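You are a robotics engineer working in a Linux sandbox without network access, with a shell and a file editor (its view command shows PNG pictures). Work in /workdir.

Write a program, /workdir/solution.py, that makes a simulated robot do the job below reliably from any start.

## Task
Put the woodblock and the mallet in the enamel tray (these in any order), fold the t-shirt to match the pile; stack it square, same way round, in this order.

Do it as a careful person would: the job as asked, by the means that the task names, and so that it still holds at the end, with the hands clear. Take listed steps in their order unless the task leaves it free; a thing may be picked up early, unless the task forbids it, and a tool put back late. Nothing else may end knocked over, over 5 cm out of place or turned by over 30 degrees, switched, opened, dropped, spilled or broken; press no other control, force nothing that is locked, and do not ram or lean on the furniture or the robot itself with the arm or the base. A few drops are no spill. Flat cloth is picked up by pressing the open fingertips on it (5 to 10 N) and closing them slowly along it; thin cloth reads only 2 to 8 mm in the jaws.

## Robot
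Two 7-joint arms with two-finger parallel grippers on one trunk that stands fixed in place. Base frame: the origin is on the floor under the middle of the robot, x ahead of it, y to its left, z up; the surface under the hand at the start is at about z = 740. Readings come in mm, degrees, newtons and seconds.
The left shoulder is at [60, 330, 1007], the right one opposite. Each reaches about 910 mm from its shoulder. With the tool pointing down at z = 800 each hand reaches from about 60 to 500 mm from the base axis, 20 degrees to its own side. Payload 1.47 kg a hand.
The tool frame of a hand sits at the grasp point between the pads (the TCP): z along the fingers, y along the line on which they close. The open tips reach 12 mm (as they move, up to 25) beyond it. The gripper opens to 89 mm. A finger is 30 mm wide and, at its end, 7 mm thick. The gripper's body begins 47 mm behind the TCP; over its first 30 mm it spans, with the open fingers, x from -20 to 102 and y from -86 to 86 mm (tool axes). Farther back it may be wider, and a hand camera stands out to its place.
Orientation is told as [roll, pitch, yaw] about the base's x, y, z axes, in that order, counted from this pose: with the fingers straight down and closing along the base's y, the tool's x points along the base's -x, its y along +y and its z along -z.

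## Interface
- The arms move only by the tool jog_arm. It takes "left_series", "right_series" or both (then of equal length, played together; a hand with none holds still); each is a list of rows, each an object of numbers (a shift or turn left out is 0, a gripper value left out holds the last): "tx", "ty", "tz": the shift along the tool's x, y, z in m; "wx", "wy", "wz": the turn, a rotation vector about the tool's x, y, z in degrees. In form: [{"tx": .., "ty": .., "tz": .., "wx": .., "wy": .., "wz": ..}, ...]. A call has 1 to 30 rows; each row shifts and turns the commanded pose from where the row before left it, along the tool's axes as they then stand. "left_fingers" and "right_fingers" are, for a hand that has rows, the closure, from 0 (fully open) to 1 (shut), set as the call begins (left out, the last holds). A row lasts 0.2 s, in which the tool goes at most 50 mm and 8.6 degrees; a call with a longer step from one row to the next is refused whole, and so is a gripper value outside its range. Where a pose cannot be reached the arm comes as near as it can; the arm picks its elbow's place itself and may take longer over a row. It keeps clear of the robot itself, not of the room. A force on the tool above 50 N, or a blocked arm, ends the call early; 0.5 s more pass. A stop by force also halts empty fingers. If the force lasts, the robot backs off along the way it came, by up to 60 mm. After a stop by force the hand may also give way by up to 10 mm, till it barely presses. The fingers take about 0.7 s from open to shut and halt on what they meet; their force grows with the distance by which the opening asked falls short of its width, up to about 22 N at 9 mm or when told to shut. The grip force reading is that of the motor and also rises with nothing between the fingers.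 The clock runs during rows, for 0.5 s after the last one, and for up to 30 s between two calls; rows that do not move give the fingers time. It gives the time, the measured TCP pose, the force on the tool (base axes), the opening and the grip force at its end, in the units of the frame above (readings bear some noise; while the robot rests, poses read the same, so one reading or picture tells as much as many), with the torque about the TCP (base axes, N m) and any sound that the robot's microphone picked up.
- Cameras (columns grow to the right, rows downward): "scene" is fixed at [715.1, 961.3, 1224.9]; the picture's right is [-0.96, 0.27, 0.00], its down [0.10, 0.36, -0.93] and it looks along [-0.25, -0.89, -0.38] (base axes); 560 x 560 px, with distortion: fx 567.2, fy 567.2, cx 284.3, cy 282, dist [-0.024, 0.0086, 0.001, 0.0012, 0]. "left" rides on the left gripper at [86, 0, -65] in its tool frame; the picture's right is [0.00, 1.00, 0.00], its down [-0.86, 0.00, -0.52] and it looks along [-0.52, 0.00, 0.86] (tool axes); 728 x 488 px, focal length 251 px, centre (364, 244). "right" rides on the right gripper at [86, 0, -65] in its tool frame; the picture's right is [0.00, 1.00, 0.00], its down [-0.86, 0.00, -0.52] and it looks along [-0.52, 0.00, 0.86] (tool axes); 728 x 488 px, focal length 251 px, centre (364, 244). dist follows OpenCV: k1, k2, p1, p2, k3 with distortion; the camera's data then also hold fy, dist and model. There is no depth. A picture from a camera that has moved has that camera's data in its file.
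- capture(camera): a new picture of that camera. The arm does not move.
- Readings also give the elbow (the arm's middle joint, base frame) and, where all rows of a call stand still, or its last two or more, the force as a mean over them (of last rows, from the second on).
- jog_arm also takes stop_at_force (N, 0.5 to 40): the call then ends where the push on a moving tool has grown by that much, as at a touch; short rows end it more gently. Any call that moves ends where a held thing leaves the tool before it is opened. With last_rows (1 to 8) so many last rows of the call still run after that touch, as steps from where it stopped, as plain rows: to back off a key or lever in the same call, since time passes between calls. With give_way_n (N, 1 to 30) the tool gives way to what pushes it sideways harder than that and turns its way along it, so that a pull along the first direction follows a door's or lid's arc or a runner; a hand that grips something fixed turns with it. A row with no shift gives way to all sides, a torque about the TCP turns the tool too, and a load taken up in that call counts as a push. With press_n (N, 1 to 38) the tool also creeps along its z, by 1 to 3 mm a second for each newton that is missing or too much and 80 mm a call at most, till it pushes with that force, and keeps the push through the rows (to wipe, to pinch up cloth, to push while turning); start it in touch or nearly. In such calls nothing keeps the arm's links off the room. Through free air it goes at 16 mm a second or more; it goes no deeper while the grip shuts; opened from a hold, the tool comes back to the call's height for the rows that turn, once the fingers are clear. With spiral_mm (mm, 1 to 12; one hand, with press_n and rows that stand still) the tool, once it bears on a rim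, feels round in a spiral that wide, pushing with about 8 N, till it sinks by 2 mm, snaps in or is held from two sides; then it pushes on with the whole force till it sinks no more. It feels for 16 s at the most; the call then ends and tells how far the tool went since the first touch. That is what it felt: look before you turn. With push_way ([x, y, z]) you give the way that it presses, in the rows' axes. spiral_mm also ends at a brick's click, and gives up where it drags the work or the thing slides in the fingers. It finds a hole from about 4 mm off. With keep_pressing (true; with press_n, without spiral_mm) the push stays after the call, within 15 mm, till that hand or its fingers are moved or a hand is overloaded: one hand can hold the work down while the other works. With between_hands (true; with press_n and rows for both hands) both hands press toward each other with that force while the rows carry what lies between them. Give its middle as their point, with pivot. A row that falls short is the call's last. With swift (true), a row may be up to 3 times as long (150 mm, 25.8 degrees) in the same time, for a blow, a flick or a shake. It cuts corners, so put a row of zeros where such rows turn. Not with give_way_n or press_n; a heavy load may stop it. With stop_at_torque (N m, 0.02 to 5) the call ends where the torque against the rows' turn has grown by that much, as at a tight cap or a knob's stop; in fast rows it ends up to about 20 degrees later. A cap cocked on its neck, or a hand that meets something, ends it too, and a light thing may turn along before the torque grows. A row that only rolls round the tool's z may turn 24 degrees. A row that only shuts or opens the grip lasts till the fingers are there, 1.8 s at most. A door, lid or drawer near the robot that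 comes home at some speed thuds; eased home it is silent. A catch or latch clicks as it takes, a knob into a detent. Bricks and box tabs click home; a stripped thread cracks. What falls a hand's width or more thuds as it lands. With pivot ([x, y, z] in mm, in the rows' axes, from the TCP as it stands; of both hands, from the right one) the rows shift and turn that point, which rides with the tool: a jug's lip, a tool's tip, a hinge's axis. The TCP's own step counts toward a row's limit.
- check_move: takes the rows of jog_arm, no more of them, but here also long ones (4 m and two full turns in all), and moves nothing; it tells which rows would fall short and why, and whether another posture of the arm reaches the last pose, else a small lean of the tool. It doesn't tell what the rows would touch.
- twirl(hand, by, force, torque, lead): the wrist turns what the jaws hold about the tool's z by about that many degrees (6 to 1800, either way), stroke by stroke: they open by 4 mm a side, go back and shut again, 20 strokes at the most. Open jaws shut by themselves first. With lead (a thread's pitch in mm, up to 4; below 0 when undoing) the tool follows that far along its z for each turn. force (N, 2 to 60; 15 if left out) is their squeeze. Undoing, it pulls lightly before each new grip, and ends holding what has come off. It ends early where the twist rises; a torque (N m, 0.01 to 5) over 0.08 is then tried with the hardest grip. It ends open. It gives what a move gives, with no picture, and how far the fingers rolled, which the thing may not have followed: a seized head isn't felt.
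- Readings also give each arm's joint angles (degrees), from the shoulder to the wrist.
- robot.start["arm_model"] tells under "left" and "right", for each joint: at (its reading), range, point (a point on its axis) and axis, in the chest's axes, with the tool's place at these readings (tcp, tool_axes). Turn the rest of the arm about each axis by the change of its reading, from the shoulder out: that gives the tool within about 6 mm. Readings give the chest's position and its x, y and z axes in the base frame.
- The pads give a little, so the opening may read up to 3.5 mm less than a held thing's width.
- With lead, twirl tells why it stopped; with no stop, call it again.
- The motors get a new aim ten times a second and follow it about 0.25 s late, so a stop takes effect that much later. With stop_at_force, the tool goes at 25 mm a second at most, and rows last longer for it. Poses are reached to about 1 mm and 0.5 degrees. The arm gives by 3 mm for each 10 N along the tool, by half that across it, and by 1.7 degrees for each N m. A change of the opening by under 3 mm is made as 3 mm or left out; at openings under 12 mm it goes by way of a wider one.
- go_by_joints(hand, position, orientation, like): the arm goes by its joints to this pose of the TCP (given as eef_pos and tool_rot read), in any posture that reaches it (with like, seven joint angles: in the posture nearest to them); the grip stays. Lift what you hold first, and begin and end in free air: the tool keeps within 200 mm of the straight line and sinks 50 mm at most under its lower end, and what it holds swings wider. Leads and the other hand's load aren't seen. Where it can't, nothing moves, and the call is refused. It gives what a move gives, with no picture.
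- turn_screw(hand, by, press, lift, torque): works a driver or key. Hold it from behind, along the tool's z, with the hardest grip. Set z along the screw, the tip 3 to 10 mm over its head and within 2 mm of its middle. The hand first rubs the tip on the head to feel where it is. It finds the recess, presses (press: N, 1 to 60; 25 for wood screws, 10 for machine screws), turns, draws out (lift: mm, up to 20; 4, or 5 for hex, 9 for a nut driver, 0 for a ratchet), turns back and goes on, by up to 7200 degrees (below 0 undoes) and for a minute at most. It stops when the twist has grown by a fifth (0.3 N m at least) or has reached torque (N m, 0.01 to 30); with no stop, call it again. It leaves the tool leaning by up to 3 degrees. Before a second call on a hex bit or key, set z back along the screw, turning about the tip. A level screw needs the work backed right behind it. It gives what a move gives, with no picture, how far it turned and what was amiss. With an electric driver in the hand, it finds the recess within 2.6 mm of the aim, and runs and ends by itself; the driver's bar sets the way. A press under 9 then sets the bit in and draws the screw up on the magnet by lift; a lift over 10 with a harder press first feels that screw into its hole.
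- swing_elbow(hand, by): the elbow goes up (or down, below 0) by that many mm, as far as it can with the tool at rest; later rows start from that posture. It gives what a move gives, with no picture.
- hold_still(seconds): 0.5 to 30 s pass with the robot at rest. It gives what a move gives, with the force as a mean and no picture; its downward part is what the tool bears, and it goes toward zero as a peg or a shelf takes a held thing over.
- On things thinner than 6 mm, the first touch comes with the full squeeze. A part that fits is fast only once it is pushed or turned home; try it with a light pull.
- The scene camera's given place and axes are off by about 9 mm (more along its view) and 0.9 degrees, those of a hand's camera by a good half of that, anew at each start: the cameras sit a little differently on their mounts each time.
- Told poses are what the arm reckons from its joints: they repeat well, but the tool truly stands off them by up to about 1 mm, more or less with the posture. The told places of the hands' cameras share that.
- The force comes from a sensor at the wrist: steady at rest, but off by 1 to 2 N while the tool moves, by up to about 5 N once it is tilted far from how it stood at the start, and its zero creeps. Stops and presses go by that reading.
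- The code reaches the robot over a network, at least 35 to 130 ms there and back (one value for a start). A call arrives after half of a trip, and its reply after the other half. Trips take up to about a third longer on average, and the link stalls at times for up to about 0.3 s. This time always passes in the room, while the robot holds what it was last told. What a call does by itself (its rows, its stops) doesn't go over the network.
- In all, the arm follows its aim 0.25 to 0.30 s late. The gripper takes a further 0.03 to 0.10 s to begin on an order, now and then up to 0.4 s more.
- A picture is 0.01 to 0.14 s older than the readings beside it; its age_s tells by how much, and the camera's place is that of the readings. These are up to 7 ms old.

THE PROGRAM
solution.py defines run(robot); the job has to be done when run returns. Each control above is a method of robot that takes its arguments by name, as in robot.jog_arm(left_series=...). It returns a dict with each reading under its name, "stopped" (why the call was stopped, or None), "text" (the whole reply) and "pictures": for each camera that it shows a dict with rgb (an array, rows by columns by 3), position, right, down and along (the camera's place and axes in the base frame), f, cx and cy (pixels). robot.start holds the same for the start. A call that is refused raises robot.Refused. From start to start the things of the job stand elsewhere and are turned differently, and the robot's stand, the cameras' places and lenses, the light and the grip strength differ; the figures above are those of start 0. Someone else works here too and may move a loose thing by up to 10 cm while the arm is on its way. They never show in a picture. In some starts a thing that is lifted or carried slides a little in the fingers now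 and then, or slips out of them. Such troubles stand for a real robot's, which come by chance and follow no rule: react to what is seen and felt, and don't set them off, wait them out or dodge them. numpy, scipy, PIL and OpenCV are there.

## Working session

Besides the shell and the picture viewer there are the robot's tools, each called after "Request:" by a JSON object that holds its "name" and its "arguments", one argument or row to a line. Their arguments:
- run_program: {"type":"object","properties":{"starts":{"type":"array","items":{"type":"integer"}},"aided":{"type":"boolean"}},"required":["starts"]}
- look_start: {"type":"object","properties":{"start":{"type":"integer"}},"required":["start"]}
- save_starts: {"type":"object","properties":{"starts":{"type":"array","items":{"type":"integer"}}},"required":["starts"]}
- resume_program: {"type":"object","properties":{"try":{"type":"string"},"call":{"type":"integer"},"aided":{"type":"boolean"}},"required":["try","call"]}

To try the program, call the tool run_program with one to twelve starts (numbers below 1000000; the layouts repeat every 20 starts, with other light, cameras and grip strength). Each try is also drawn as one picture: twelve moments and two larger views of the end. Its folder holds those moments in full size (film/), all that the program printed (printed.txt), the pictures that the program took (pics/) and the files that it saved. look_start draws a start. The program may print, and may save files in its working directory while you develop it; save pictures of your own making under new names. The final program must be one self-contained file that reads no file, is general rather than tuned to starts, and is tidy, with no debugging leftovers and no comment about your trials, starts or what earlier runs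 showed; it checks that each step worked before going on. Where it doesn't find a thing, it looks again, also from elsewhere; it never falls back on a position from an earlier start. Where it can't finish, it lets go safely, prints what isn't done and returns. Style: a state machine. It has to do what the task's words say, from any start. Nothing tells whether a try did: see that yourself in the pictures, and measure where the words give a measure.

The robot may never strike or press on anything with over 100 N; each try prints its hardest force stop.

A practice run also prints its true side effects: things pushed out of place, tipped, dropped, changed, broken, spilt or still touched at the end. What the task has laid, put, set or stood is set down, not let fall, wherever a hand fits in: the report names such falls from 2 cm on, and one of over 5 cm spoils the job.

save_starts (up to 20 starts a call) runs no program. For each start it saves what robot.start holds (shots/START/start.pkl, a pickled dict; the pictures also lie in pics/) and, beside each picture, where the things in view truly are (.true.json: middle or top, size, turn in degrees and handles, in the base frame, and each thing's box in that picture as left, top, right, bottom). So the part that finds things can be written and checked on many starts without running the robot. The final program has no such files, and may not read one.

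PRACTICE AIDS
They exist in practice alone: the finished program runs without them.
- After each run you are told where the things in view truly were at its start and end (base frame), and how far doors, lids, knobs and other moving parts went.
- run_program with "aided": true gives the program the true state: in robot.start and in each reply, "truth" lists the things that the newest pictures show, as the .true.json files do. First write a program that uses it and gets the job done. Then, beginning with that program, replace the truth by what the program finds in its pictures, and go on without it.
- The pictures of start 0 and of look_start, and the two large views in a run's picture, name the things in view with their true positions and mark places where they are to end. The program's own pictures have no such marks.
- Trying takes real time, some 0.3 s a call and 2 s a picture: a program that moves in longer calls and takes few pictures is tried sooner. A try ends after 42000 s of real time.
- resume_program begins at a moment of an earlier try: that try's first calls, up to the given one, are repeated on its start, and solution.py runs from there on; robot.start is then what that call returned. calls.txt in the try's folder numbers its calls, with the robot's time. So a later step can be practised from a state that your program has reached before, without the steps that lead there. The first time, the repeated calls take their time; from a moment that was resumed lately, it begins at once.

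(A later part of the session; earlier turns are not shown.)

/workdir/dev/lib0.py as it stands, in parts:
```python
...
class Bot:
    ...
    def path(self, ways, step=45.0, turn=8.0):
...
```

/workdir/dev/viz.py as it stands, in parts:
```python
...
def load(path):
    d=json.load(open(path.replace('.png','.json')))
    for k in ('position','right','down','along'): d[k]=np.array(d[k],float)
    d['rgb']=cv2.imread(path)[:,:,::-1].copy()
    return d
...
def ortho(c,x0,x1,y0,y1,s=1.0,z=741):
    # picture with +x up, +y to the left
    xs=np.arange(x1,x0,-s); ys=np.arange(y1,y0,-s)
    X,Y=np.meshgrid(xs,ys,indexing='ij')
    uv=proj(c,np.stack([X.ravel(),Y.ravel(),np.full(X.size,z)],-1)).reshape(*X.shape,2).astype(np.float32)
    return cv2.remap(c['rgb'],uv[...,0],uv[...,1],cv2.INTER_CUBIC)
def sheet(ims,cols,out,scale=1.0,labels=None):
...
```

```bash
cd /workdir; cat dev/e3.py; cat dev/devtools.py; cat dev/viz.py; cat dev/mock.py
```

```text
KEYS = {431: 0, 354: 1, 384: 3, 439: 4, 405: 5, 406: 6, 373: 8, 418: 9, 363: 10, 348: 15, 423: 18, 395: 12}
VAR = {0: dict(rot=1), 1: dict(rot=0), 3: dict(rot=1, press=1), 6: dict(rot=0, press=1), 9: dict(rot=1, tilt=30), 12: dict(rot=1, e=5),
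       4: dict(), 5: dict(press=1), 8: dict(tilt=30), 10: dict(e=5), 15: dict(tilt=30, e=5), 18: dict(tilt=30, press=1, e=15)}
SH = {"left": np.array([60., 330.]), "right": np.array([60., -330.])}


def reach_lean(h, xy, z):
    r = np.linalg.norm(np.asarray(xy) - SH[h])
    for t in range(0, 70, 3):
        s, c = np.sin(np.radians(t)), np.cos(np.radians(t))
        if np.hypot(r - 272 * s - 76 * c, z + 272 * c - 76 * s - 1007) < 615:
            break
    return unit(np.asarray(xy) - SH[h]) * t


def P(h, xy, z, yaw, lean=(0, 0)):
    return pose(xy, z, yaw, reach_lean(h, xy, z) + np.array(lean))


def sink(p, w):
    ax = tool_frame(p)[1]
    return abs(ax[2, 0]) * 15 + abs(ax[2, 1]) * (w / 2 + 5)


def pinch(a, V, at, w=45):
    up = {h: p + [0, 0, 130, 0, 0, 0] for h, p in at.items()}
    a.travel(up, {h: w for h in at})
    low = {h: p.copy() for h, p in at.items()}
    for p in low.values():
        p[2] = 737 + sink(p, w)
    a.go({h: [low[h] + [0, 0, 12, 0, 0, 0], low[h]] for h in at}); say(a, "down")
    if V.get("press"):
        a.fingers({h: 0 for h in at}, press_n=7)
    else:
        dz = {h: float(np.clip((a.force(h)[2] - 6) * GIVE, -2.5, 6)) for h in at}
        a.go({h: [a.raised(h, dz[h] + 0.3 * i) for i in range(4)] for h in at}, {h: 0 for h in at})
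    say(a, "pinch")


def release(a, hands, away=None, w=40):
    a.go({h: [a.raised(h, 0.3), a.raised(h, 0.6)] + [a.raised(h, 30) + np.array([*(away if away is not None else (0, 0)), 0, 0, 0, 0]), a.raised(h, 150) + np.array([*(away if away is not None else (0, 0)), 0, 0, 0, 0])] for h in hands}, {h: w for h in hands}, step=40); say(a, "release")


def look(a, xe, cy, tag):
    a.travel({h: pose((xe + 230, cy + SIDE[h] * 125), 1160, 0, (-14, 0)) for h in HANDS}, {h: 89 for h in HANDS})
    snap(a, "left"); t = snap(a, "right", tag); snap(a, "scene")
    return np.array(t["own_corners"] + [t["neck"]])[:, :2]


def pair(c, phi, s, z, yaws, lean=(0, 0)):
    return {h: P(h, np.asarray(c) + SIDE[h] * s * towards(phi), z, yaws[h], lean) for h in HANDS}


def chain(*ps):
    return {h: [p[h] for p in ps] for h in HANDS}


def inward(phi):
    return {"left": phi, "right": phi - 180}


def run(robot):
    a = Arms(robot)
    n = KEYS[int(round(robot.start["left_eef_pos"][0]))]
    V = VAR[n]
    print("start", n, V)
    T = {t["name"]: t for t in robot.start["truth"]}
    hc = np.array(T["yellow t-shirt"]["centre"][:2])
    caseA = T["yellow t-shirt"]["lies_open"] > 0.205
    xe = hc[0] - (238 if caseA else 242)
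    cy = hc[1] + (45 if caseA else 19)
    # tools
    a.go({"left": pose((xe + 170, cy + 250), 1080, 0, (-12, 0)), "right": pose((xe + 190, cy - 270), 1080, 0, (-12, 0))})
    snap(a, "left"); snap(a, "right")
    tray = T["tray"]
    ta = near_angle(tray["yaw"] + 90, 0, 180); u = towards(ta); v = across(u); c = np.array(tray["top"][:2])
    for name, zg, lane, w in (("woodblock", 767, 34, 50), ("mallet", 744, -32, 55)):
        for attempt in range(3):
            t = T[name]
            d = towards(t["yaw"] + 90)
            p = np.array(t["centre"][:2]) + (20 * d if name == "mallet" else 0)
            y0 = near_angle(t["yaw"] + 90, 75, 180); y1 = near_angle(ta, y0, 180)
            a.go({"left": pose(p, 860, y0)}, {"left": w})
            snap(a, "left"); T.update(a.things)
            if np.linalg.norm(np.array(T[name]["centre"]) - t["centre"]) > 4:
                print("moved", name); continue
            a.go({"left": pose(p, zg, y0)}); a.fingers({"left": 0}); say(a, name)
            to = c + lane * v + (20 * np.sign(d @ towards(y0)) * towards(y1) if name == "mallet" else -45 * u)
            ok = a.go({"left": [pose(p, zg + 42, y0), pose(to - 70 * v, zg + 42, y0), pose(to - 70 * v, zg + 42, y1), pose(to, zg + 42, y1), pose(to, zg + 12, y1)]}, step=30); say(a, "carry")
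            if ok:
                a.go({"left": pose(to, zg - 2, y1)}, step=3, stop_at_force=3); say(a, "set")
                a.fingers({"left": 40})
            a.go({"left": a.raised("left", 120)})
            snap(a, "left"); T.update(a.things)
            if ok:
                break
    a.go({h: pose(hc + (40, SIDE[h] * 130), 1020, 0, (-14, 0)) for h in HANDS}, {h: 89 for h in HANDS})
    snap(a, "left"); snap(a, "right")
    a.go({"left": pose(hc + (190, 110), 1020, 0, (-24, 0)), "right": pose(hc + (-90, -110), 1020, 0, (0, 0))})
    snap(a, "left"); snap(a, "right")
    a.go({"left": pose(hc + (-90, 110), 1020, 0, (0, 0)), "right": pose(hc + (190, -110), 1020, 0, (-24, 0))})
    snap(a, "left"); t = snap(a, "right")
    # step 1
    S = sorted([np.array(p[:2]) for p in t["own_corners"][2:]], key=lambda p: -p[1])
    S = [p + 8 * unit(hc - p) for p in S]
    Y0 = {"left": 0, "right": 0}
    pinch(a, V, {"left": pose(S[0], 740, 0, (0, -8)), "right": pose(S[1], 740, 0, (0, 8))})
    c0 = (xe + 230, cy)
    a.go(chain(pair(hc, 100, 115, 900, Y0), pair(c0, 90, 180, 1150, Y0))); say(a, "lift")
    s = 180
    for i in range(5):
        pull = (a.force("right")[1] - a.force("left")[1]) / 2
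        if pull > 1.8:
            break
        s += 10 if pull > 0.9 else 16
        a.go(pair(c0, 90, s, 1150, Y0)); say(a, "stretch")
    s -= 4
    snap(a, "left", "hang"); snap(a, "right")
    if V.get("rot"):
        xm = xe + 215
        a.go(chain(pair((xm, cy - 60), 45, s, 1130, Y0), pair((xm, cy - 150), 0, s, 1090, Y0), pair((xm, cy - 110), 0, s, 1030, Y0), pair((xm, cy + 150), 0, s, 790, Y0), pair((xm, cy + 180), 0, s, 765, Y0)))
    else:
        a.go(chain(pair((xe + 480, cy), 90, s, 1090, Y0), pair((xe + 440, cy), 90, s, 1030, Y0), pair((xe + 170, cy), 90, s, 790, Y0), pair((xe + 135, cy), 90, s, 765, Y0)))
    say(a, "lay")
    release(a, HANDS)
    K = look(a, xe, cy, "laid1")
    # step 2
    H = sorted(K[:2], key=lambda p: p[0] if V.get("rot") else -p[1])
    e = unit(H[0] - H[1]); phi = heading(e) % 360
    m = (H[0] + H[1]) / 2
    up = across(e) * np.sign(across(e) @ (K[4] - m))
    G = [H[0] - 15 * e + 12 * up, H[1] + 15 * e + 12 * up]
    pinch(a, V, {h: P(h, g, 740, inward(phi)[h]) for h, g in zip(HANDS, G)})
    s = np.linalg.norm(G[0] - G[1]) / 2
    far = caseA and not V.get("rot")
    c1 = (xe + (400 if far else 60), cy)
    a.go(chain(pair(m + 140 * up, phi, s, 960, inward(phi)), pair(m + 200 * up, phi, s, 1180, inward(phi)), pair(c1, 90, s, 1235, inward(90)))); say(a, "lift2")
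    snap(a, "scene", "hang2")
    I = inward(90)
    if far:
        a.go(chain(pair((xe + 510, cy), 90, s, 1200, I), pair((xe + 460, cy), 90, s, 1140, I), pair((xe + 75, cy), 90, s, 785, I), pair((xe + 35, cy), 90, s, 757, I)))
    else:
        a.go(chain(pair((xe - 30, cy), 90, s, 1205, I), pair((xe + 15, cy), 90, s, 1140, I), pair((xe + 395, cy), 90, s, 785, I), pair((xe + 435, cy), 90, s, 757, I)))
    say(a, "lay2")
    release(a, HANDS)
    K = look(a, xe, cy, "laid2")
    m = (K[0] + K[1]) / 2
    e = unit(K[0] - K[1]); e *= np.sign(e[1])
    up = across(e) * np.sign(across(e) @ (K[4] - m))
    L = (K[4] - m) @ up + 15
    # side folds
    for side in (1, -1):
        out = side * e
        hem = max(K[:2], key=lambda p: p @ out); sl = max(K[2:4], key=lambda p: p @ out)
        line = ((hem - m) @ out + V.get("e", 22)) / 2
        G = sorted([hem + 16 * up - 10 * out, sl - 14 * out], key=lambda p: -p[0])
        hands = ("left", "right") if side > 0 else ("right", "left")
        yaw = near_angle(heading(up), 0, 180)
        G = dict(zip(hands, G))
        own = {hands[0]: np.zeros(2), hands[1]: np.zeros(2)}
        pinch(a, V, {h: P(h, G[h], 740, yaw) for h in HANDS})
        ways = {h: [] for h in HANDS}
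        for h in HANDS:
            r = (G[h] - m) @ out - line
            for th in (30, 60, 90, 120, 150, 172):
                t = np.radians(th)
                ways[h].append(P(h, G[h] - out * r * (1 - np.cos(t)), 748 + 0.75 * r * np.sin(t) + 6 * th / 180, yaw, out * V.get("tilt", 0) * max(0, th - 60) / 112))
        a.go(ways); say(a, "fold")
        snap(a, "scene")
        release(a, HANDS, -12 * out)
        K2 = look(a, xe, cy, "side")
        if side > 0:
            K = np.array([min(K2[:2], key=lambda p: p @ out)] * 2 + [min(K2[2:4], key=lambda p: p @ out)] * 2)
    # half fold
    top = m + up * (L - 24)
    phi = heading(e)
    O = {"left": phi + 180, "right": phi - 360}
    a.travel({h: pose(top + SIDE[h] * 170 * e, 950, O[h]) for h in HANDS})
    def two(c, z, lean=0):
        return {h: P(h, c + SIDE[h] * 70 * e, z, O[h], -SIDE[h] * 10 * e + lean * up) for h in HANDS}
    pinch(a, V, two(top, 740), w=60)
    r = (L - 24 - 20) / 2
    a.go(chain(*[two(top - up * r * (1 - np.cos(np.radians(th))), 750 + 0.8 * r * np.sin(np.radians(th)) + 15 * th / 180, V.get("tilt", 0) * max(0, th - 60) / 115) for th in (25, 50, 75, 100, 125, 150, 175)])); say(a, "half")
    snap(a, "scene")
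    release(a, HANDS, -12 * up)
    a.go({h: pose(top + SIDE[h] * 170 * e - 100 * up, 1000, O[h]) for h in HANDS})
    look(a, xe, cy, "half")

import time
T0 = time.time()


def say(a, tag):
    r = a.last
    print(f"[{time.time()-T0:5.0f}|{r['time']:5.1f}] {tag:9s}", *[f"{h[0]}:{np.round(a.measured(h)).astype(int).tolist()} F{np.round(a.force(h)).astype(int).tolist()} w{a.width(h)} e{int(r[h+'_elbow'][1])}".replace(", ", ",") for h in HANDS], (r["stopped"] or "")[:90], flush=True)


def snap(a, cam, tag=""):
    r = a.robot.capture(camera=cam)
    a.things = {t["name"]: t for t in r.get("truth", [])}
    t = a.things.get("yellow t-shirt")
    if t and tag:
        print("   truth", tag, np.array(t["own_corners"] + [t["neck"]]).astype(int).tolist(), t["top_z"], t["lies_open"], flush=True)
    return t
import json, numpy as np, cv2
def load(path):
    d=json.load(open(path.replace('.png','.json')))
    for k in ('position','right','down','along'): d[k]=np.array(d[k],float)
    d['rgb']=cv2.imread(path)[:,:,::-1].copy()
    return d
def proj(c,P):
    P=np.atleast_2d(np.asarray(P,float))-c['position']
    z=P@c['along']
    return np.stack([c['cx']+c['f']*(P@c['right'])/z,c['cy']+c['f']*(P@c['down'])/z],-1)
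def ortho(c,x0,x1,y0,y1,s=1.0,z=741):
    # picture with +x up, +y to the left
    xs=np.arange(x1,x0,-s); ys=np.arange(y1,y0,-s)
    X,Y=np.meshgrid(xs,ys,indexing='ij')
    uv=proj(c,np.stack([X.ravel(),Y.ravel(),np.full(X.size,z)],-1)).reshape(*X.shape,2).astype(np.float32)
    return cv2.remap(c['rgb'],uv[...,0],uv[...,1],cv2.INTER_CUBIC)
def sheet(ims,cols,out,scale=1.0,labels=None):
    ims=[cv2.resize(i,None,fx=scale,fy=scale,interpolation=cv2.INTER_AREA) if scale!=1 else i.copy() for i in ims]
    h=max(i.shape[0] for i in ims); w=max(i.shape[1] for i in ims)
    rows=(len(ims)+cols-1)//cols
    M=np.zeros((h*rows,w*cols,3),np.uint8)
    for k,i in enumerate(ims):
        i=np.ascontiguousarray(i)
        if labels: cv2.putText(i,str(labels[k]),(3,14),0,0.45,(0,255,255),1)
        M[(k//cols)*h:(k//cols)*h+i.shape[0],(k%cols)*w:(k%cols)*w+i.shape[1]]=i
    cv2.imwrite(out,M[:,:,::-1])
import pickle, json, numpy as np, sys
from scipy.spatial.transform import Rotation as Rot
D=np.diag([-1.,1,-1])
class Mock:
    class Refused(Exception): pass
    def __init__(s,n,truth_fn=None,pic_fn=None):
        s.start=pickle.load(open(f'/workdir/shots/{n}/start.pkl','rb'))
        T={}
        for c in ('scene','right','left'):
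            for t in json.load(open(f'/workdir/shots/{n}/pics/000_{c}.true.json'))['things']: T[t['name']]=t
        s.T=T; s.start['truth']=list(T.values())
        s.p={h:np.array(s.start[h+'_eef_pos']) for h in ('left','right')}
        s.R={h:Rot.from_euler('xyz',s.start[h+'_tool_rot'],degrees=True).as_matrix()@D for h in s.p}
        s.w={h:88.8 for h in s.p}; s.t=0; s.truth_fn=truth_fn; s.pic_fn=pic_fn; s.n=0
    def reply(s):
        r=dict(s.start); r['time']=s.t; r['stopped']=None
        for h in s.p:
            r[h+'_eef_pos']=s.p[h].tolist(); r[h+'_tool_rot']=Rot.from_matrix(s.R[h]@D).as_euler('xyz',degrees=True).tolist(); r[h+'_grip_width']=round(s.w[h],1)
        return r
    def jog_arm(s,**k):
        ns=set()
        for h in s.p:
            rows=k.get(h+'_series')
            if rows is None:
                assert h+'_fingers' not in k; continue
            ns.add(len(rows)); assert 1<=len(rows)<=30
            m=3 if k.get('swift') else 1
            for r in rows:
                t=np.array([r.get(a,0) for a in ('tx','ty','tz')])*1000; w=np.array([r.get(a,0) for a in ('wx','wy','wz')])
                assert np.linalg.norm(t)<=50*m and np.linalg.norm(w)<=8.6*m,(t,w)
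                s.p[h]=s.p[h]+s.R[h]@t; s.R[h]=s.R[h]@Rot.from_rotvec(w,degrees=True).as_matrix()
            if h+'_fingers' in k: s.w[h]=max(4,89*(1-k[h+'_fingers']))
        assert len(ns)==1
        s.t+=0.2*ns.pop()+0.6
        return s.reply()
    def hold_still(s,seconds): s.t+=seconds; return s.reply()
    def capture(s,camera):
        s.n+=1
        if s.truth_fn: s.truth_fn(s)
        return {'truth':list(s.T.values()),'pictures':{camera:s.start['pictures'][camera]}}
```

```bash
cd /workdir; ls runs/004_start1 runs/004_start1/pics | head -120; cat runs/004_start1/printed.txt; cat shots/1/pics/000_scene.true.json
```

```text
runs/004_start1:
calls.txt
film
film.png
pics
printed.txt
solution.py

runs/004_start1/pics:
000_left.json
000_left.png
000_right.json
000_right.png
000_scene.json
000_scene.png
002_left.json
002_left.png
003_right.json
003_right.png
005_left.json
005_left.png
014_left.json
014_left.png
016_left.json
016_left.png
025_left.json
025_left.png
027_left.json
027_left.png
028_right.json
028_right.png
031_left.json
031_left.png
032_right.json
032_right.png
034_left.json
034_left.png
035_right.json
035_right.png
044_left.json
044_left.png
045_right.json
045_right.png
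050_left.json
050_left.png
051_right.json
051_right.png
052_scene.json
052_scene.png
059_scene.json
059_scene.png
065_left.json
065_left.png
066_right.json
066_right.png
067_scene.json
067_scene.png
074_scene.json
074_scene.png
078_left.json
078_left.png
079_right.json
079_right.png
080_scene.json
080_scene.png
086_scene.json
086_scene.png
090_left.json
090_left.png
091_right.json
091_right.png
092_scene.json
092_scene.png
101_scene.json
101_scene.png
107_left.json
107_left.png
108_right.json
108_right.png
109_scene.json
109_scene.png
start 1 {'rot': 0}
[   31|  5.9] woodblock l:[318,261,767,27,0,0] F[0,0,0] w20.0 e416 r:[440,-218,1080,0,-12,0] F[0,0,0] w88.8 e-367 
[   57|  9.3] carry     l:[418,482,779,22,0,0] F[0,0,-1] w20.0 e440 r:[440,-218,1080,0,-12,0] F[0,0,0] w88.8 e-368 
[   67| 10.8] set       l:[419,481,771,22,0,0] F[0,0,0] w20.0 e444 r:[440,-218,1080,0,-12,0] F[0,0,0] w88.8 e-367 stopped in row 5 (left hand): the force on the tool changed by as much as was asked; the c
[  112| 19.0] mallet    l:[511,243,743,28,0,0] F[0,0,0] w20.0 e207 r:[440,-218,1080,0,-12,0] F[0,0,0] w88.8 e-367 
[  130| 22.1] carry     l:[466,430,755,22,0,0] F[0,0,-1] w20.0 e343 r:[440,-218,1080,0,-12,0] F[0,0,0] w88.8 e-367 
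[  142| 23.6] set       l:[467,430,747,22,0,0] F[0,0,0] w20.0 e343 r:[440,-218,1080,0,-12,0] F[0,0,0] w88.8 e-367 stopped in row 5 (left hand): the force on the tool changed by as much as was asked; the c
   SHORT left [ 678.  117. 1020.    0.  -24.    0.] [ 593.  128. 1019.   -0.  -18.    0.] 
   SHORT right [ 398. -103. 1020.    0.    0.    0.] [ 463. -112. 1020.   -0.   -7.    0.] 
   SHORT left [ 398.  117. 1020.    0.    0.    0.] [ 437.  119. 1020.   -0.   -4.    0.] 
   SHORT right [ 678. -103. 1020.    0.  -24.    0.] [ 591. -108. 1019.    0.  -17.   -0.] 
[  357| 36.2] down      l:[441,101,743,0,0,-8] F[-2,0,3] w45.6 e278 r:[539,-60,745,0,0,9] F[-1,-1,7] w45.2 e-199 
[  772| 38.1] pinch     l:[442,99,743,0,0,-8] F[0,0,5] w2.9 e277 r:[539,-59,745,0,0,8] F[0,1,6] w6.4 e-210 
[ 1256| 40.7] lift      l:[479,232,1150,0,0,0] F[1,-1,-1] w2.9 e324 r:[480,-127,1149,0,0,0] F[1,0,-1] w6.0 e-302 
[ 1367| 41.6] stretch   l:[479,248,1150,0,0,0] F[0,-2,0] w3.2 e326 r:[480,-143,1150,0,0,0] F[0,1,0] w6.4 e-307 
[ 1465| 42.4] stretch   l:[479,257,1151,0,0,0] F[0,-4,0] w3.2 e329 r:[480,-152,1150,0,0,0] F[0,3,0] w6.4 e-312 
   truth hang [[503, -130, 887], [502, 168, 882], [472, 258, 1150], [476, -154, 1146], [473, 27, 1069]] 1174.0 0.18
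[ 2188| 46.6] lay       l:[385,253,766,0,1,0] F[0,-3,0] w3.2 e322 r:[384,-148,765,0,0,0] F[0,2,0] w6.4 e-296 
[ 2357| 49.0] release   l:[385,254,915,1,0,0] F[0,0,0] w40.0 e355 r:[385,-149,915,0,0,0] F[0,0,0] w40.4 e-380 
   truth laid1 [[645, -134, 742], [641, 181, 749], [381, 246, 741], [373, -166, 750], [444, 14, 743]] 779.0 0.69
[ 2424| 57.1] down      l:[631,166,741,91,0,0] F[0,0,4] w45.2 e247 r:[635,-118,741,-89,0,0] F[0,-1,5] w45.6 e-169 
[ 2749| 63.3] pinch     l:[632,165,742,91,1,0] F[0,-1,6] w4.0 e247 r:[635,-117,743,-89,0,0] F[0,0,6] w3.6 e-170 
[ 2943| 67.9] lift2     l:[649,194,1236,90,26,-6] F[0,-1,0] w4.0 e302 r:[650,-90,1237,-90,28,11] F[0,0,-1] w3.2 e-244 
   truth hang2 [[651, -107, 1234], [647, 203, 1242], [678, 217, 904], [647, -142, 920], [637, 50, 839]] 1260.0 0.15
[ 3188| 73.4] lay2      l:[287,193,757,90,0,0] F[0,0,0] w4.0 e349 r:[287,-89,758,-90,0,0] F[0,0,0] w3.2 e-317 
[ 3253| 75.7] release   l:[286,193,907,90,0,0] F[0,0,0] w40.0 e421 r:[286,-89,908,-90,0,0] F[0,0,0] w40.4 e-443 
   truth laid2 [[266, -106, 757], [263, 199, 757], [579, 276, 742], [542, -142, 741], [671, 46, 742]] 765.0 0.92
[ 3322| 86.0] down      l:[582,262,741,1,1,0] F[-1,-1,6] w45.2 e290 r:[281,192,742,0,0,0] F[0,0,5] w45.6 e-158 
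[ 3614| 92.2] pinch     l:[583,261,743,1,1,0] F[0,-1,6] w4.4 e304 r:[282,192,743,0,0,0] F[0,-1,6] w4.8 e-159 
[ 3759| 95.8] fold      l:[584,13,769,1,0,0] F[0,0,0] w4.0 e225 r:[281,81,760,0,0,0] F[0,0,0] w4.4 e-225 
[ 3839| 98.1] release   l:[583,1,918,1,0,0] F[0,0,-1] w40.0 e236 r:[281,69,911,0,0,0] F[0,0,0] w39.6 e-285 
   truth side [[245, -84, 756], [260, 48, 761], [566, -1, 761], [535, -144, 741], [662, 54, 742]] 769.0 0.67
[ 3905|107.2] down      l:[265,-76,742,1,0,0] F[0,1,11] w46.0 e228 r:[538,-128,742,1,0,0] F[-1,-1,6] w45.6 e-263 
[ 4000|109.1] pinch     l:[266,-76,743,1,0,0] F[1,0,8] w4.0 e229 r:[538,-127,743,1,0,0] F[0,0,6] w4.0 e-263 
[ 4147|112.5] fold      l:[262,14,758,1,0,0] F[1,-1,0] w4.0 e277 r:[534,76,766,1,0,0] F[-1,0,0] w4.0 e-187 
[ 4217|115.6] release   l:[261,25,908,1,0,0] F[0,0,0] w40.0 e332 r:[534,88,914,1,0,0] F[0,0,0] w39.6 e-202 
   truth side [[240, 42, 773], [255, 39, 756], [562, 6, 750], [530, 82, 754], [654, 45, 742]] 791.0 0.39
[ 4282|131.8] down      l:[663,121,741,271,1,-10] F[0,-1,0] w60.1 e211 r:[664,-19,741,-270,0,10] F[0,0,0] w60.1 e-170 
[ 4324|133.8] pinch     l:[663,121,743,271,0,-10] F[-4,0,8] w2.0 e211 r:[665,-18,743,-270,0,10] F[-1,-1,5] w2.3 e-171 
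[ 4390|137.2] half      l:[286,116,777,271,0,-10] F[0,0,0] w2.0 e366 r:[287,-20,778,-270,0,10] F[0,0,0] w2.3 e-300 
[ 4441|139.4] release   l:[274,116,927,271,0,-10] F[0,0,0] w40.0 e458 r:[275,-21,928,-270,0,10] F[0,0,0] w40.4 e-413 
   truth half [[267, 54, 769], [283, 49, 754], [354, 5, 766], [385, 65, 758], [264, 41, 772]] 791.0 0.2
{"time_s": 0.0, "things": [{"name": "woodblock", "centre": [318.0, 261.0, 765.0], "size": [54.0, 80.0, 50.0], "yaw": -63.0, "tilt": 0, "foot_top_z": [740.0, 790.0], "box": [353, 310, 393, 347]}, {"name": "tray", "top": [473.0, 467.0, 744.0], "size": [144.0, 234.0], "yaw": -68.0}, {"name": "mallet", "centre": [529.0, 252.0, 760.0], "size": [50.0, 154.0, 40.0], "yaw": 118.0, "tilt": 0, "foot_top_z": [740.0, 780.0], "box": [254, 327, 313, 378]}, {"name": "yellow t-shirt", "centre": [488.0, 7.0, 771.0], "corners": [[388.0, 53.0, 742.0], [558.0, -88.0, 747.0], [589.0, -42.0, 744.0], [437.0, 126.0, 750.0]], "top_z": 849.0, "own_corners": [[565.0, 14.0, 741.0], [493.0, 4.0, 741.0], [437.0, 108.0, 741.0], [542.0, -68.0, 741.0]], "lies_open": 0.21, "neck": [403.0, 31.0, 745.0], "box": [197, 265, 296, 329]}, {"name": "folded yellow t-shirt", "centre": [439.0, -394.0, 771.0], "size": [189.0, 229.0, 21.0], "yaw": -97.0, "tilt": 0, "foot_top_z": [761.0, 782.0], "box": [163, 243, 244, 269]}, {"name": "folded yellow t-shirt", "centre": [449.0, -398.0, 750.0], "size": [189.0, 229.0, 21.0], "yaw": -99.0, "tilt": 0, "foot_top_z": [738.0, 762.0], "box": [163, 258, 242, 276]}]}
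```

View /workdir/start0/pics/000_scene.png

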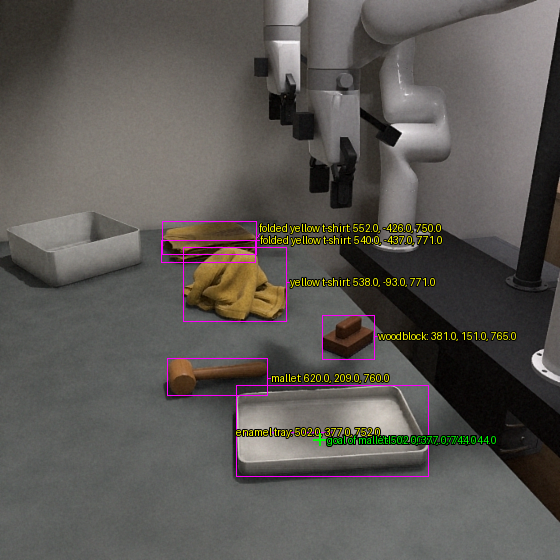

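```bash
cd /workdir; cat > dev/show4.py <<'EOF'
import sys,glob,json,numpy as np,cv2
sys.path.insert(0,'dev')
from viz import *
ims=[];lab=[]
for n in (1,5,8,18):
    L=sorted(glob.glob(f'runs/004_start{n}/pics/*_left.png'))[-5:]
    for p in L:
        c=load(p); 
        xe={1:250,5:250,8:250,18:250}[n]
        ims.append(ortho(c,130,830,c['position'][1]-125-320,c['position'][1]-125+320,2.0)); lab.append(f'{n} {p[-12:-4]}')
sheet(ims,5,'pics/a.png',labels=lab)
EOF
python3 dev/show4.py
```

```text
(no output)
```

View /workdir/pics/a.png

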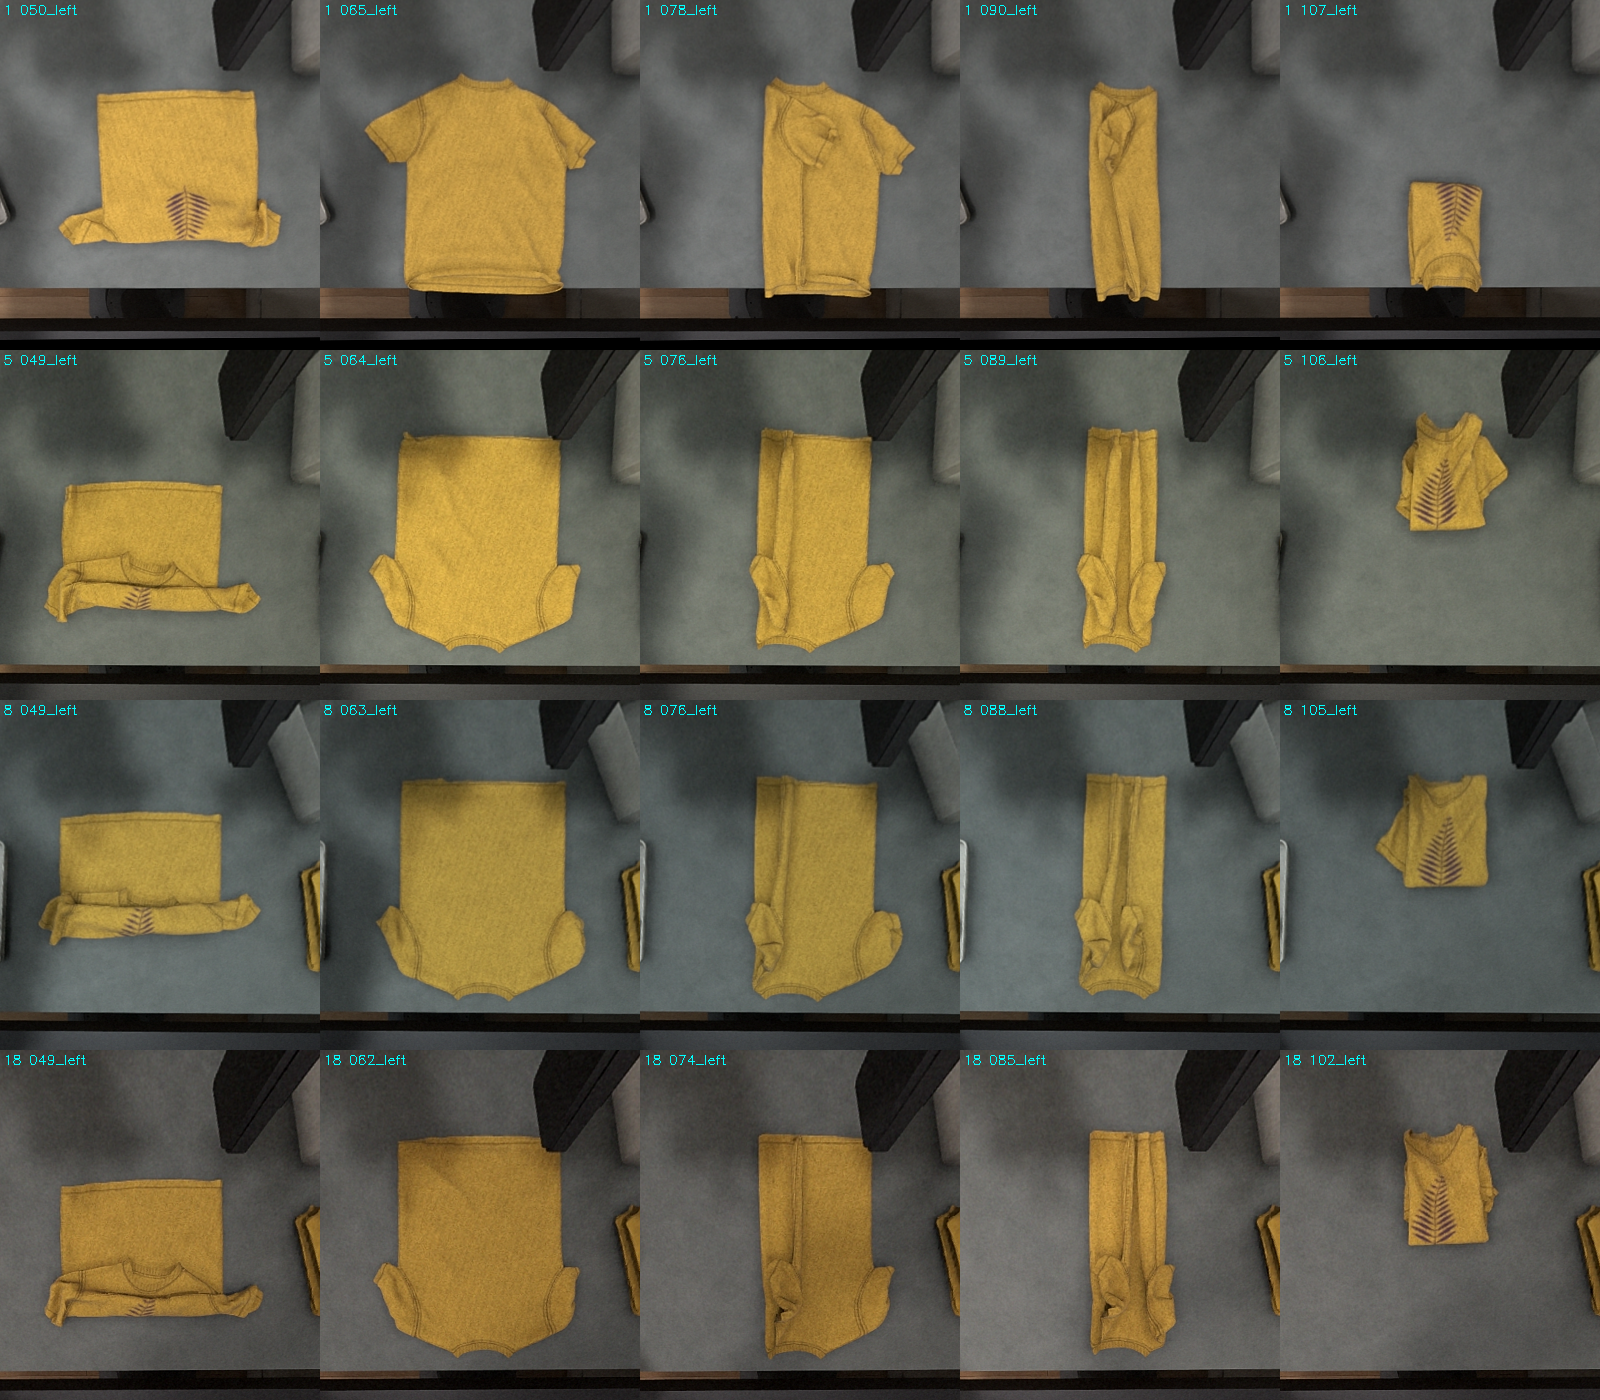

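View /workdir/runs/004_start1/film.png

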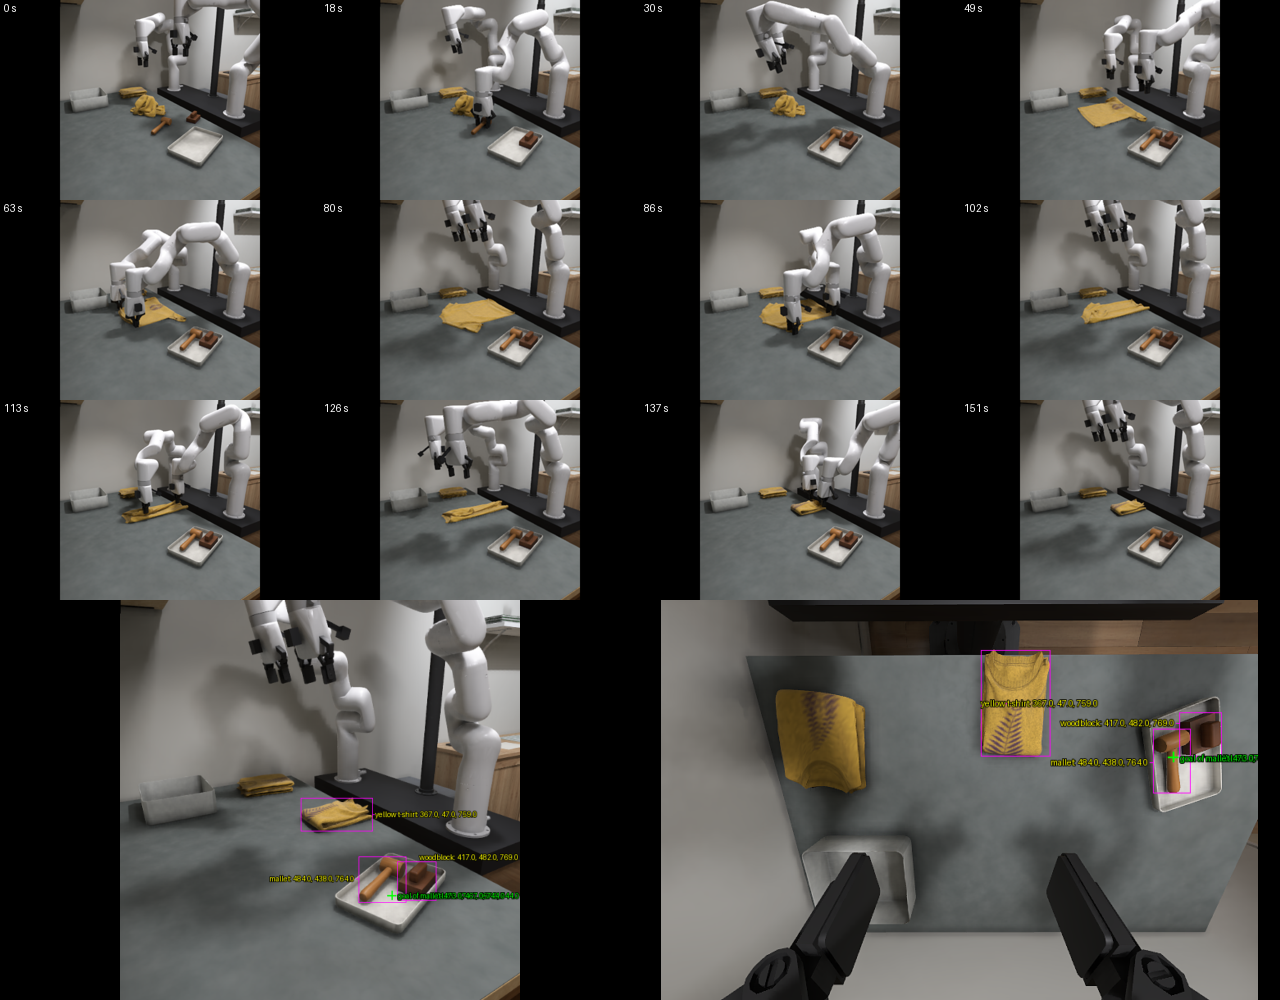

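```bash
cd /workdir; cat > dev/show4.py <<'EOF'
import sys,glob,json,numpy as np,cv2
sys.path.insert(0,'dev')
from viz import *
ims=[];lab=[]
for n in (1,6,5,8):
    L=sorted(glob.glob(f'runs/004_start{n}/pics/*_scene.png'))
    for p in (L[2],L[4],L[6],L[8]):
        c=load(p)
        ims.append(c['rgb'][20:420,60:460]); lab.append(f'{n} {p[-13:-4]}')
sheet(ims,4,'pics/a.png',labels=lab)
ims=[];lab=[]
for n in (1,5):
    T={t['name']:t for t in json.load(open(f'shots/{n}/pics/000_scene.true.json'))['things']}
    hc=T['yellow t-shirt']['centre']
    P=sorted(glob.glob(f'runs/004_start{n}/pics/0[23]*_[lr]*.png'))
    P=[p for p in P if 26<=int(p.split('/')[-1][:3])<=36]
    for p in P[:4]:
        c=load(p); im=ortho(c,hc[0]-180,hc[0]+180,hc[1]-180,hc[1]+180,0.9)
        for q in T['yellow t-shirt']['own_corners']+[T['yellow t-shirt']['neck']]:
            cv2.circle(im,(int((hc[1]+180-q[1])/0.9),int((hc[0]+180-q[0])/0.9)),3,(255,0,0),1)
        ims.append(im); lab.append(f'{n} {p[-13:-4]} {np.round(c["position"]-hc)}')
sheet(ims,4,'pics/b.png',labels=lab)
EOF
python3 dev/show4.py
```

```text
(no output)
```

View /workdir/pics/a.png

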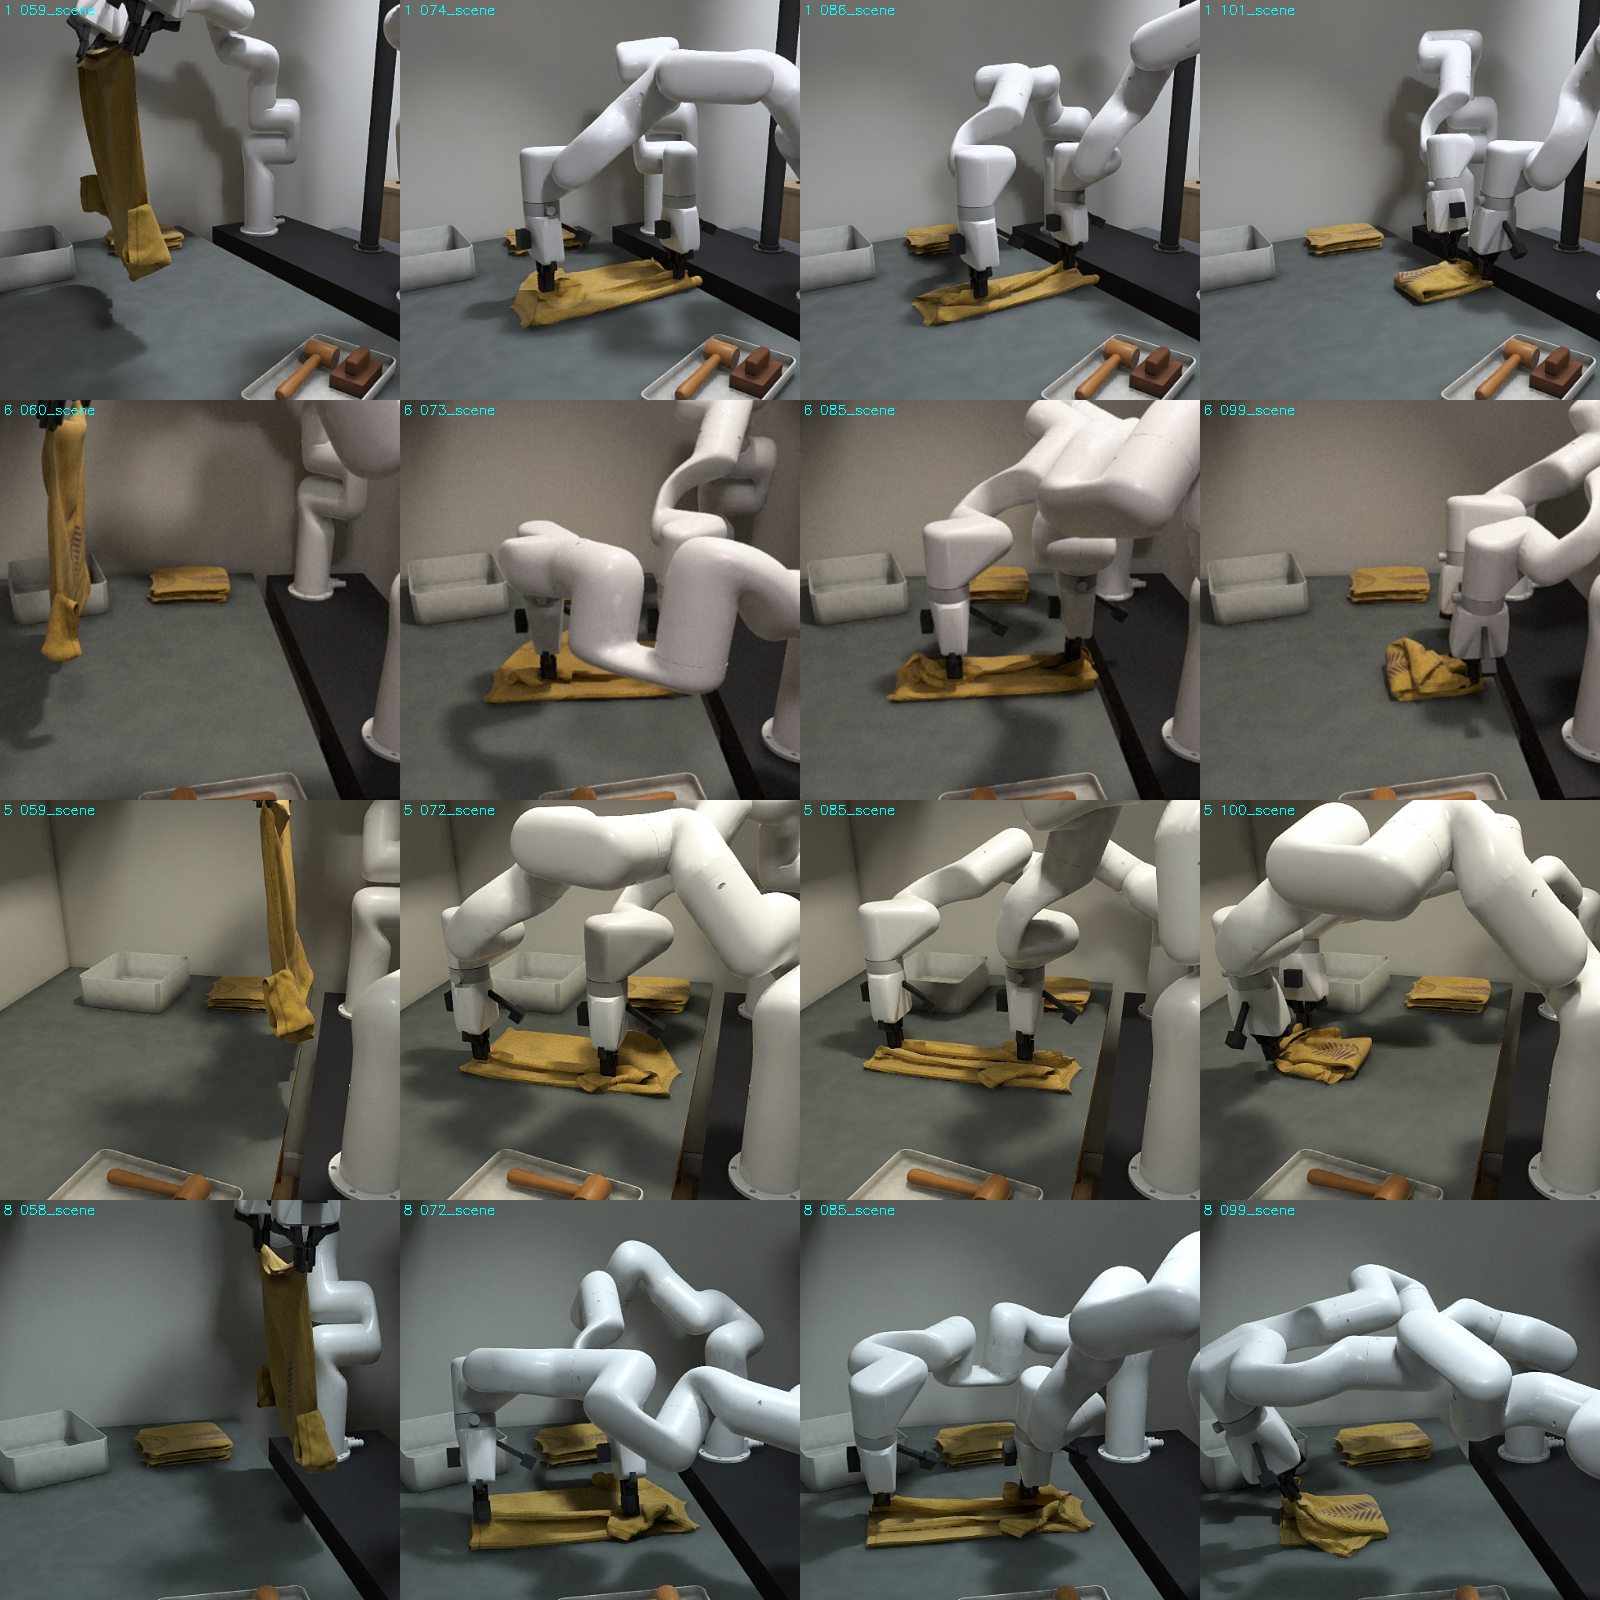

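View /workdir/pics/b.png

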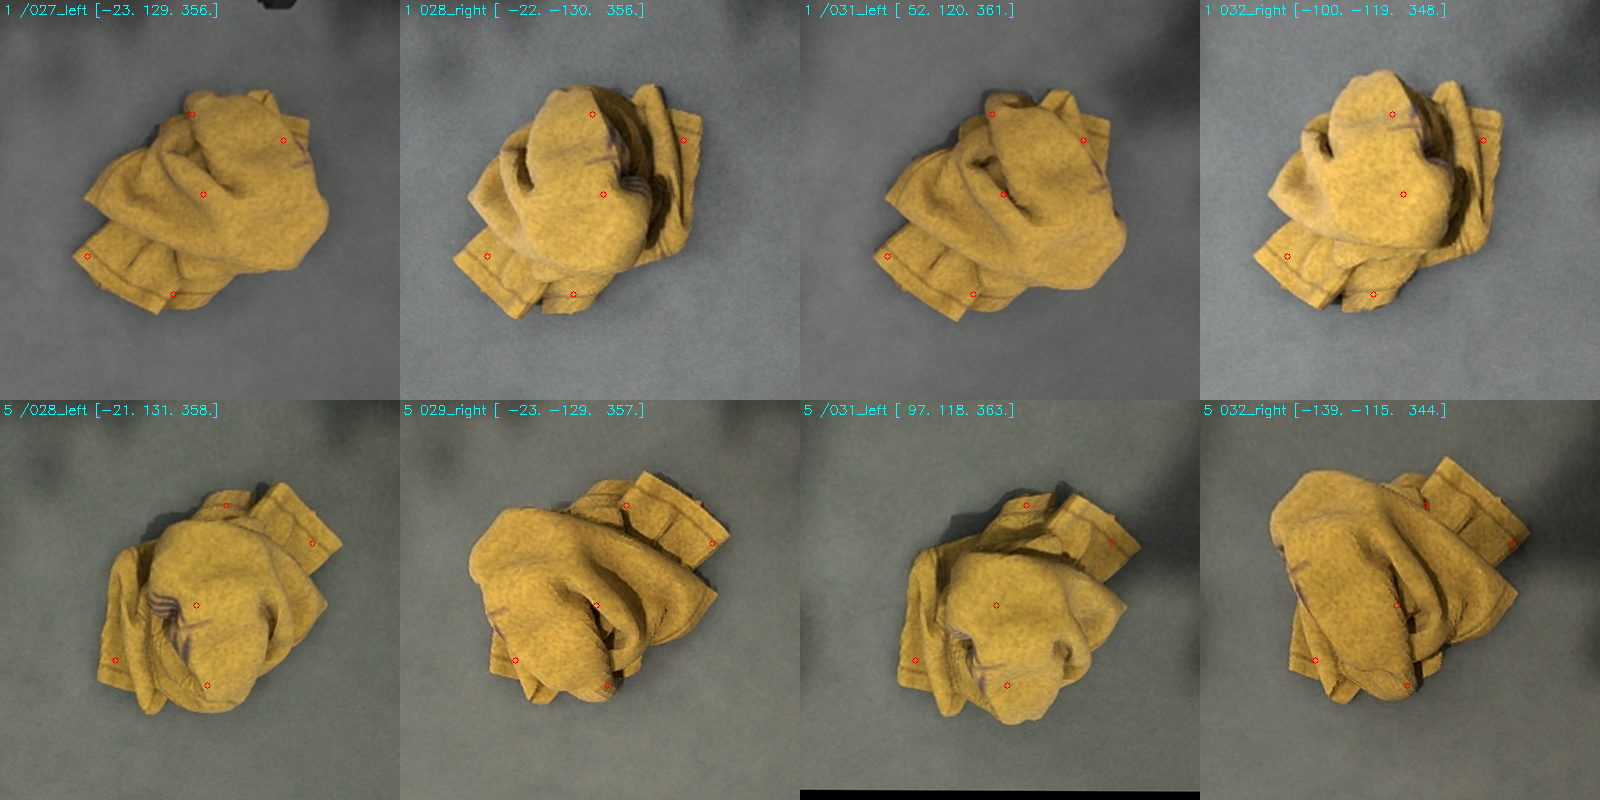

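```bash
cd /workdir; cat > dev/show4.py <<'EOF'
import sys,glob,json,numpy as np,cv2
sys.path.insert(0,'dev')
from viz import *
ims=[];lab=[]
for n in (1,5,18):
    T={t['name']:t for t in json.load(open(f'shots/{n}/pics/000_scene.true.json'))['things']}
    hc=T['yellow t-shirt']['centre']
    P=sorted(glob.glob(f'runs/004_start{n}/pics/0[23]*_[lr]*.png'))
    P=[p for p in P if 26<=int(p.split('/')[-1][:3])<=36]
    for p in P[:4]:
        c=load(p); im=ortho(c,hc[0]-300,hc[0]+400,hc[1]-400,hc[1]+400,2,z=740)
        g=np.log(im.astype(np.float32).sum(2)+10)
        h=cv2.GaussianBlur(g,(0,0),1.2)-cv2.GaussianBlur(g,(0,0),5)
        h=np.clip(128+h*5000,0,255).astype(np.uint8)
        ims.append(np.dstack([h]*3)); lab.append(f'{n} {p[-13:-4]} {np.round(c["position"]-hc)}')
sheet(ims,4,'pics/b.png',labels=lab)
ims=[];lab=[]
for n in (0,1,3,4,5,6,8,9):
    T=[t for t in json.load(open(f'shots/{n}/pics/000_scene.true.json'))['things'] if t['name'].startswith('folded')]
    t=max(T,key=lambda t:t['centre'][2]); pc=t['centre']
    p=sorted(glob.glob(f'runs/004_start{n}/pics/003_right.png'))[0]
    c=load(p); im=ortho(c,pc[0]-160,pc[0]+160,pc[1]-160,pc[1]+160,0.8,z=778)
    a=np.radians(t['yaw']); e=np.array([np.cos(a),np.sin(a)]); f=np.array([-e[1],e[0]])
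    Q=np.array([np.array(pc[:2])+s*e*t['size'][0]/2+r*f*t['size'][1]/2 for s,r in((1,1),(1,-1),(-1,-1),(-1,1))])
    cv2.polylines(im,[np.stack([(pc[1]+160-Q[:,1])/0.8,(pc[0]+160-Q[:,0])/0.8],1).astype(np.int32)],True,(255,0,0),1)
    ims.append(im); lab.append(f'{n} {np.round(c["position"]-pc)}')
sheet(ims,4,'pics/a.png',labels=lab)
EOF
python3 dev/show4.py; python3 -c "import cv2;print(cv2.__version__, hasattr(cv2,'SIFT_create'))"; cat runs/004_start1/pics/027_left.json
```

```text
4.12.0 True
{"position": [465.3, 136.2, 1127.4], "right": [-0.0013, 1.0, -0.0005], "down": [0.9559, 0.0014, 0.2938], "along": [0.2938, -0.0, -0.9559], "f": 250.8, "cx": 364.0, "cy": 244.0, "age_s": 0.038}
```

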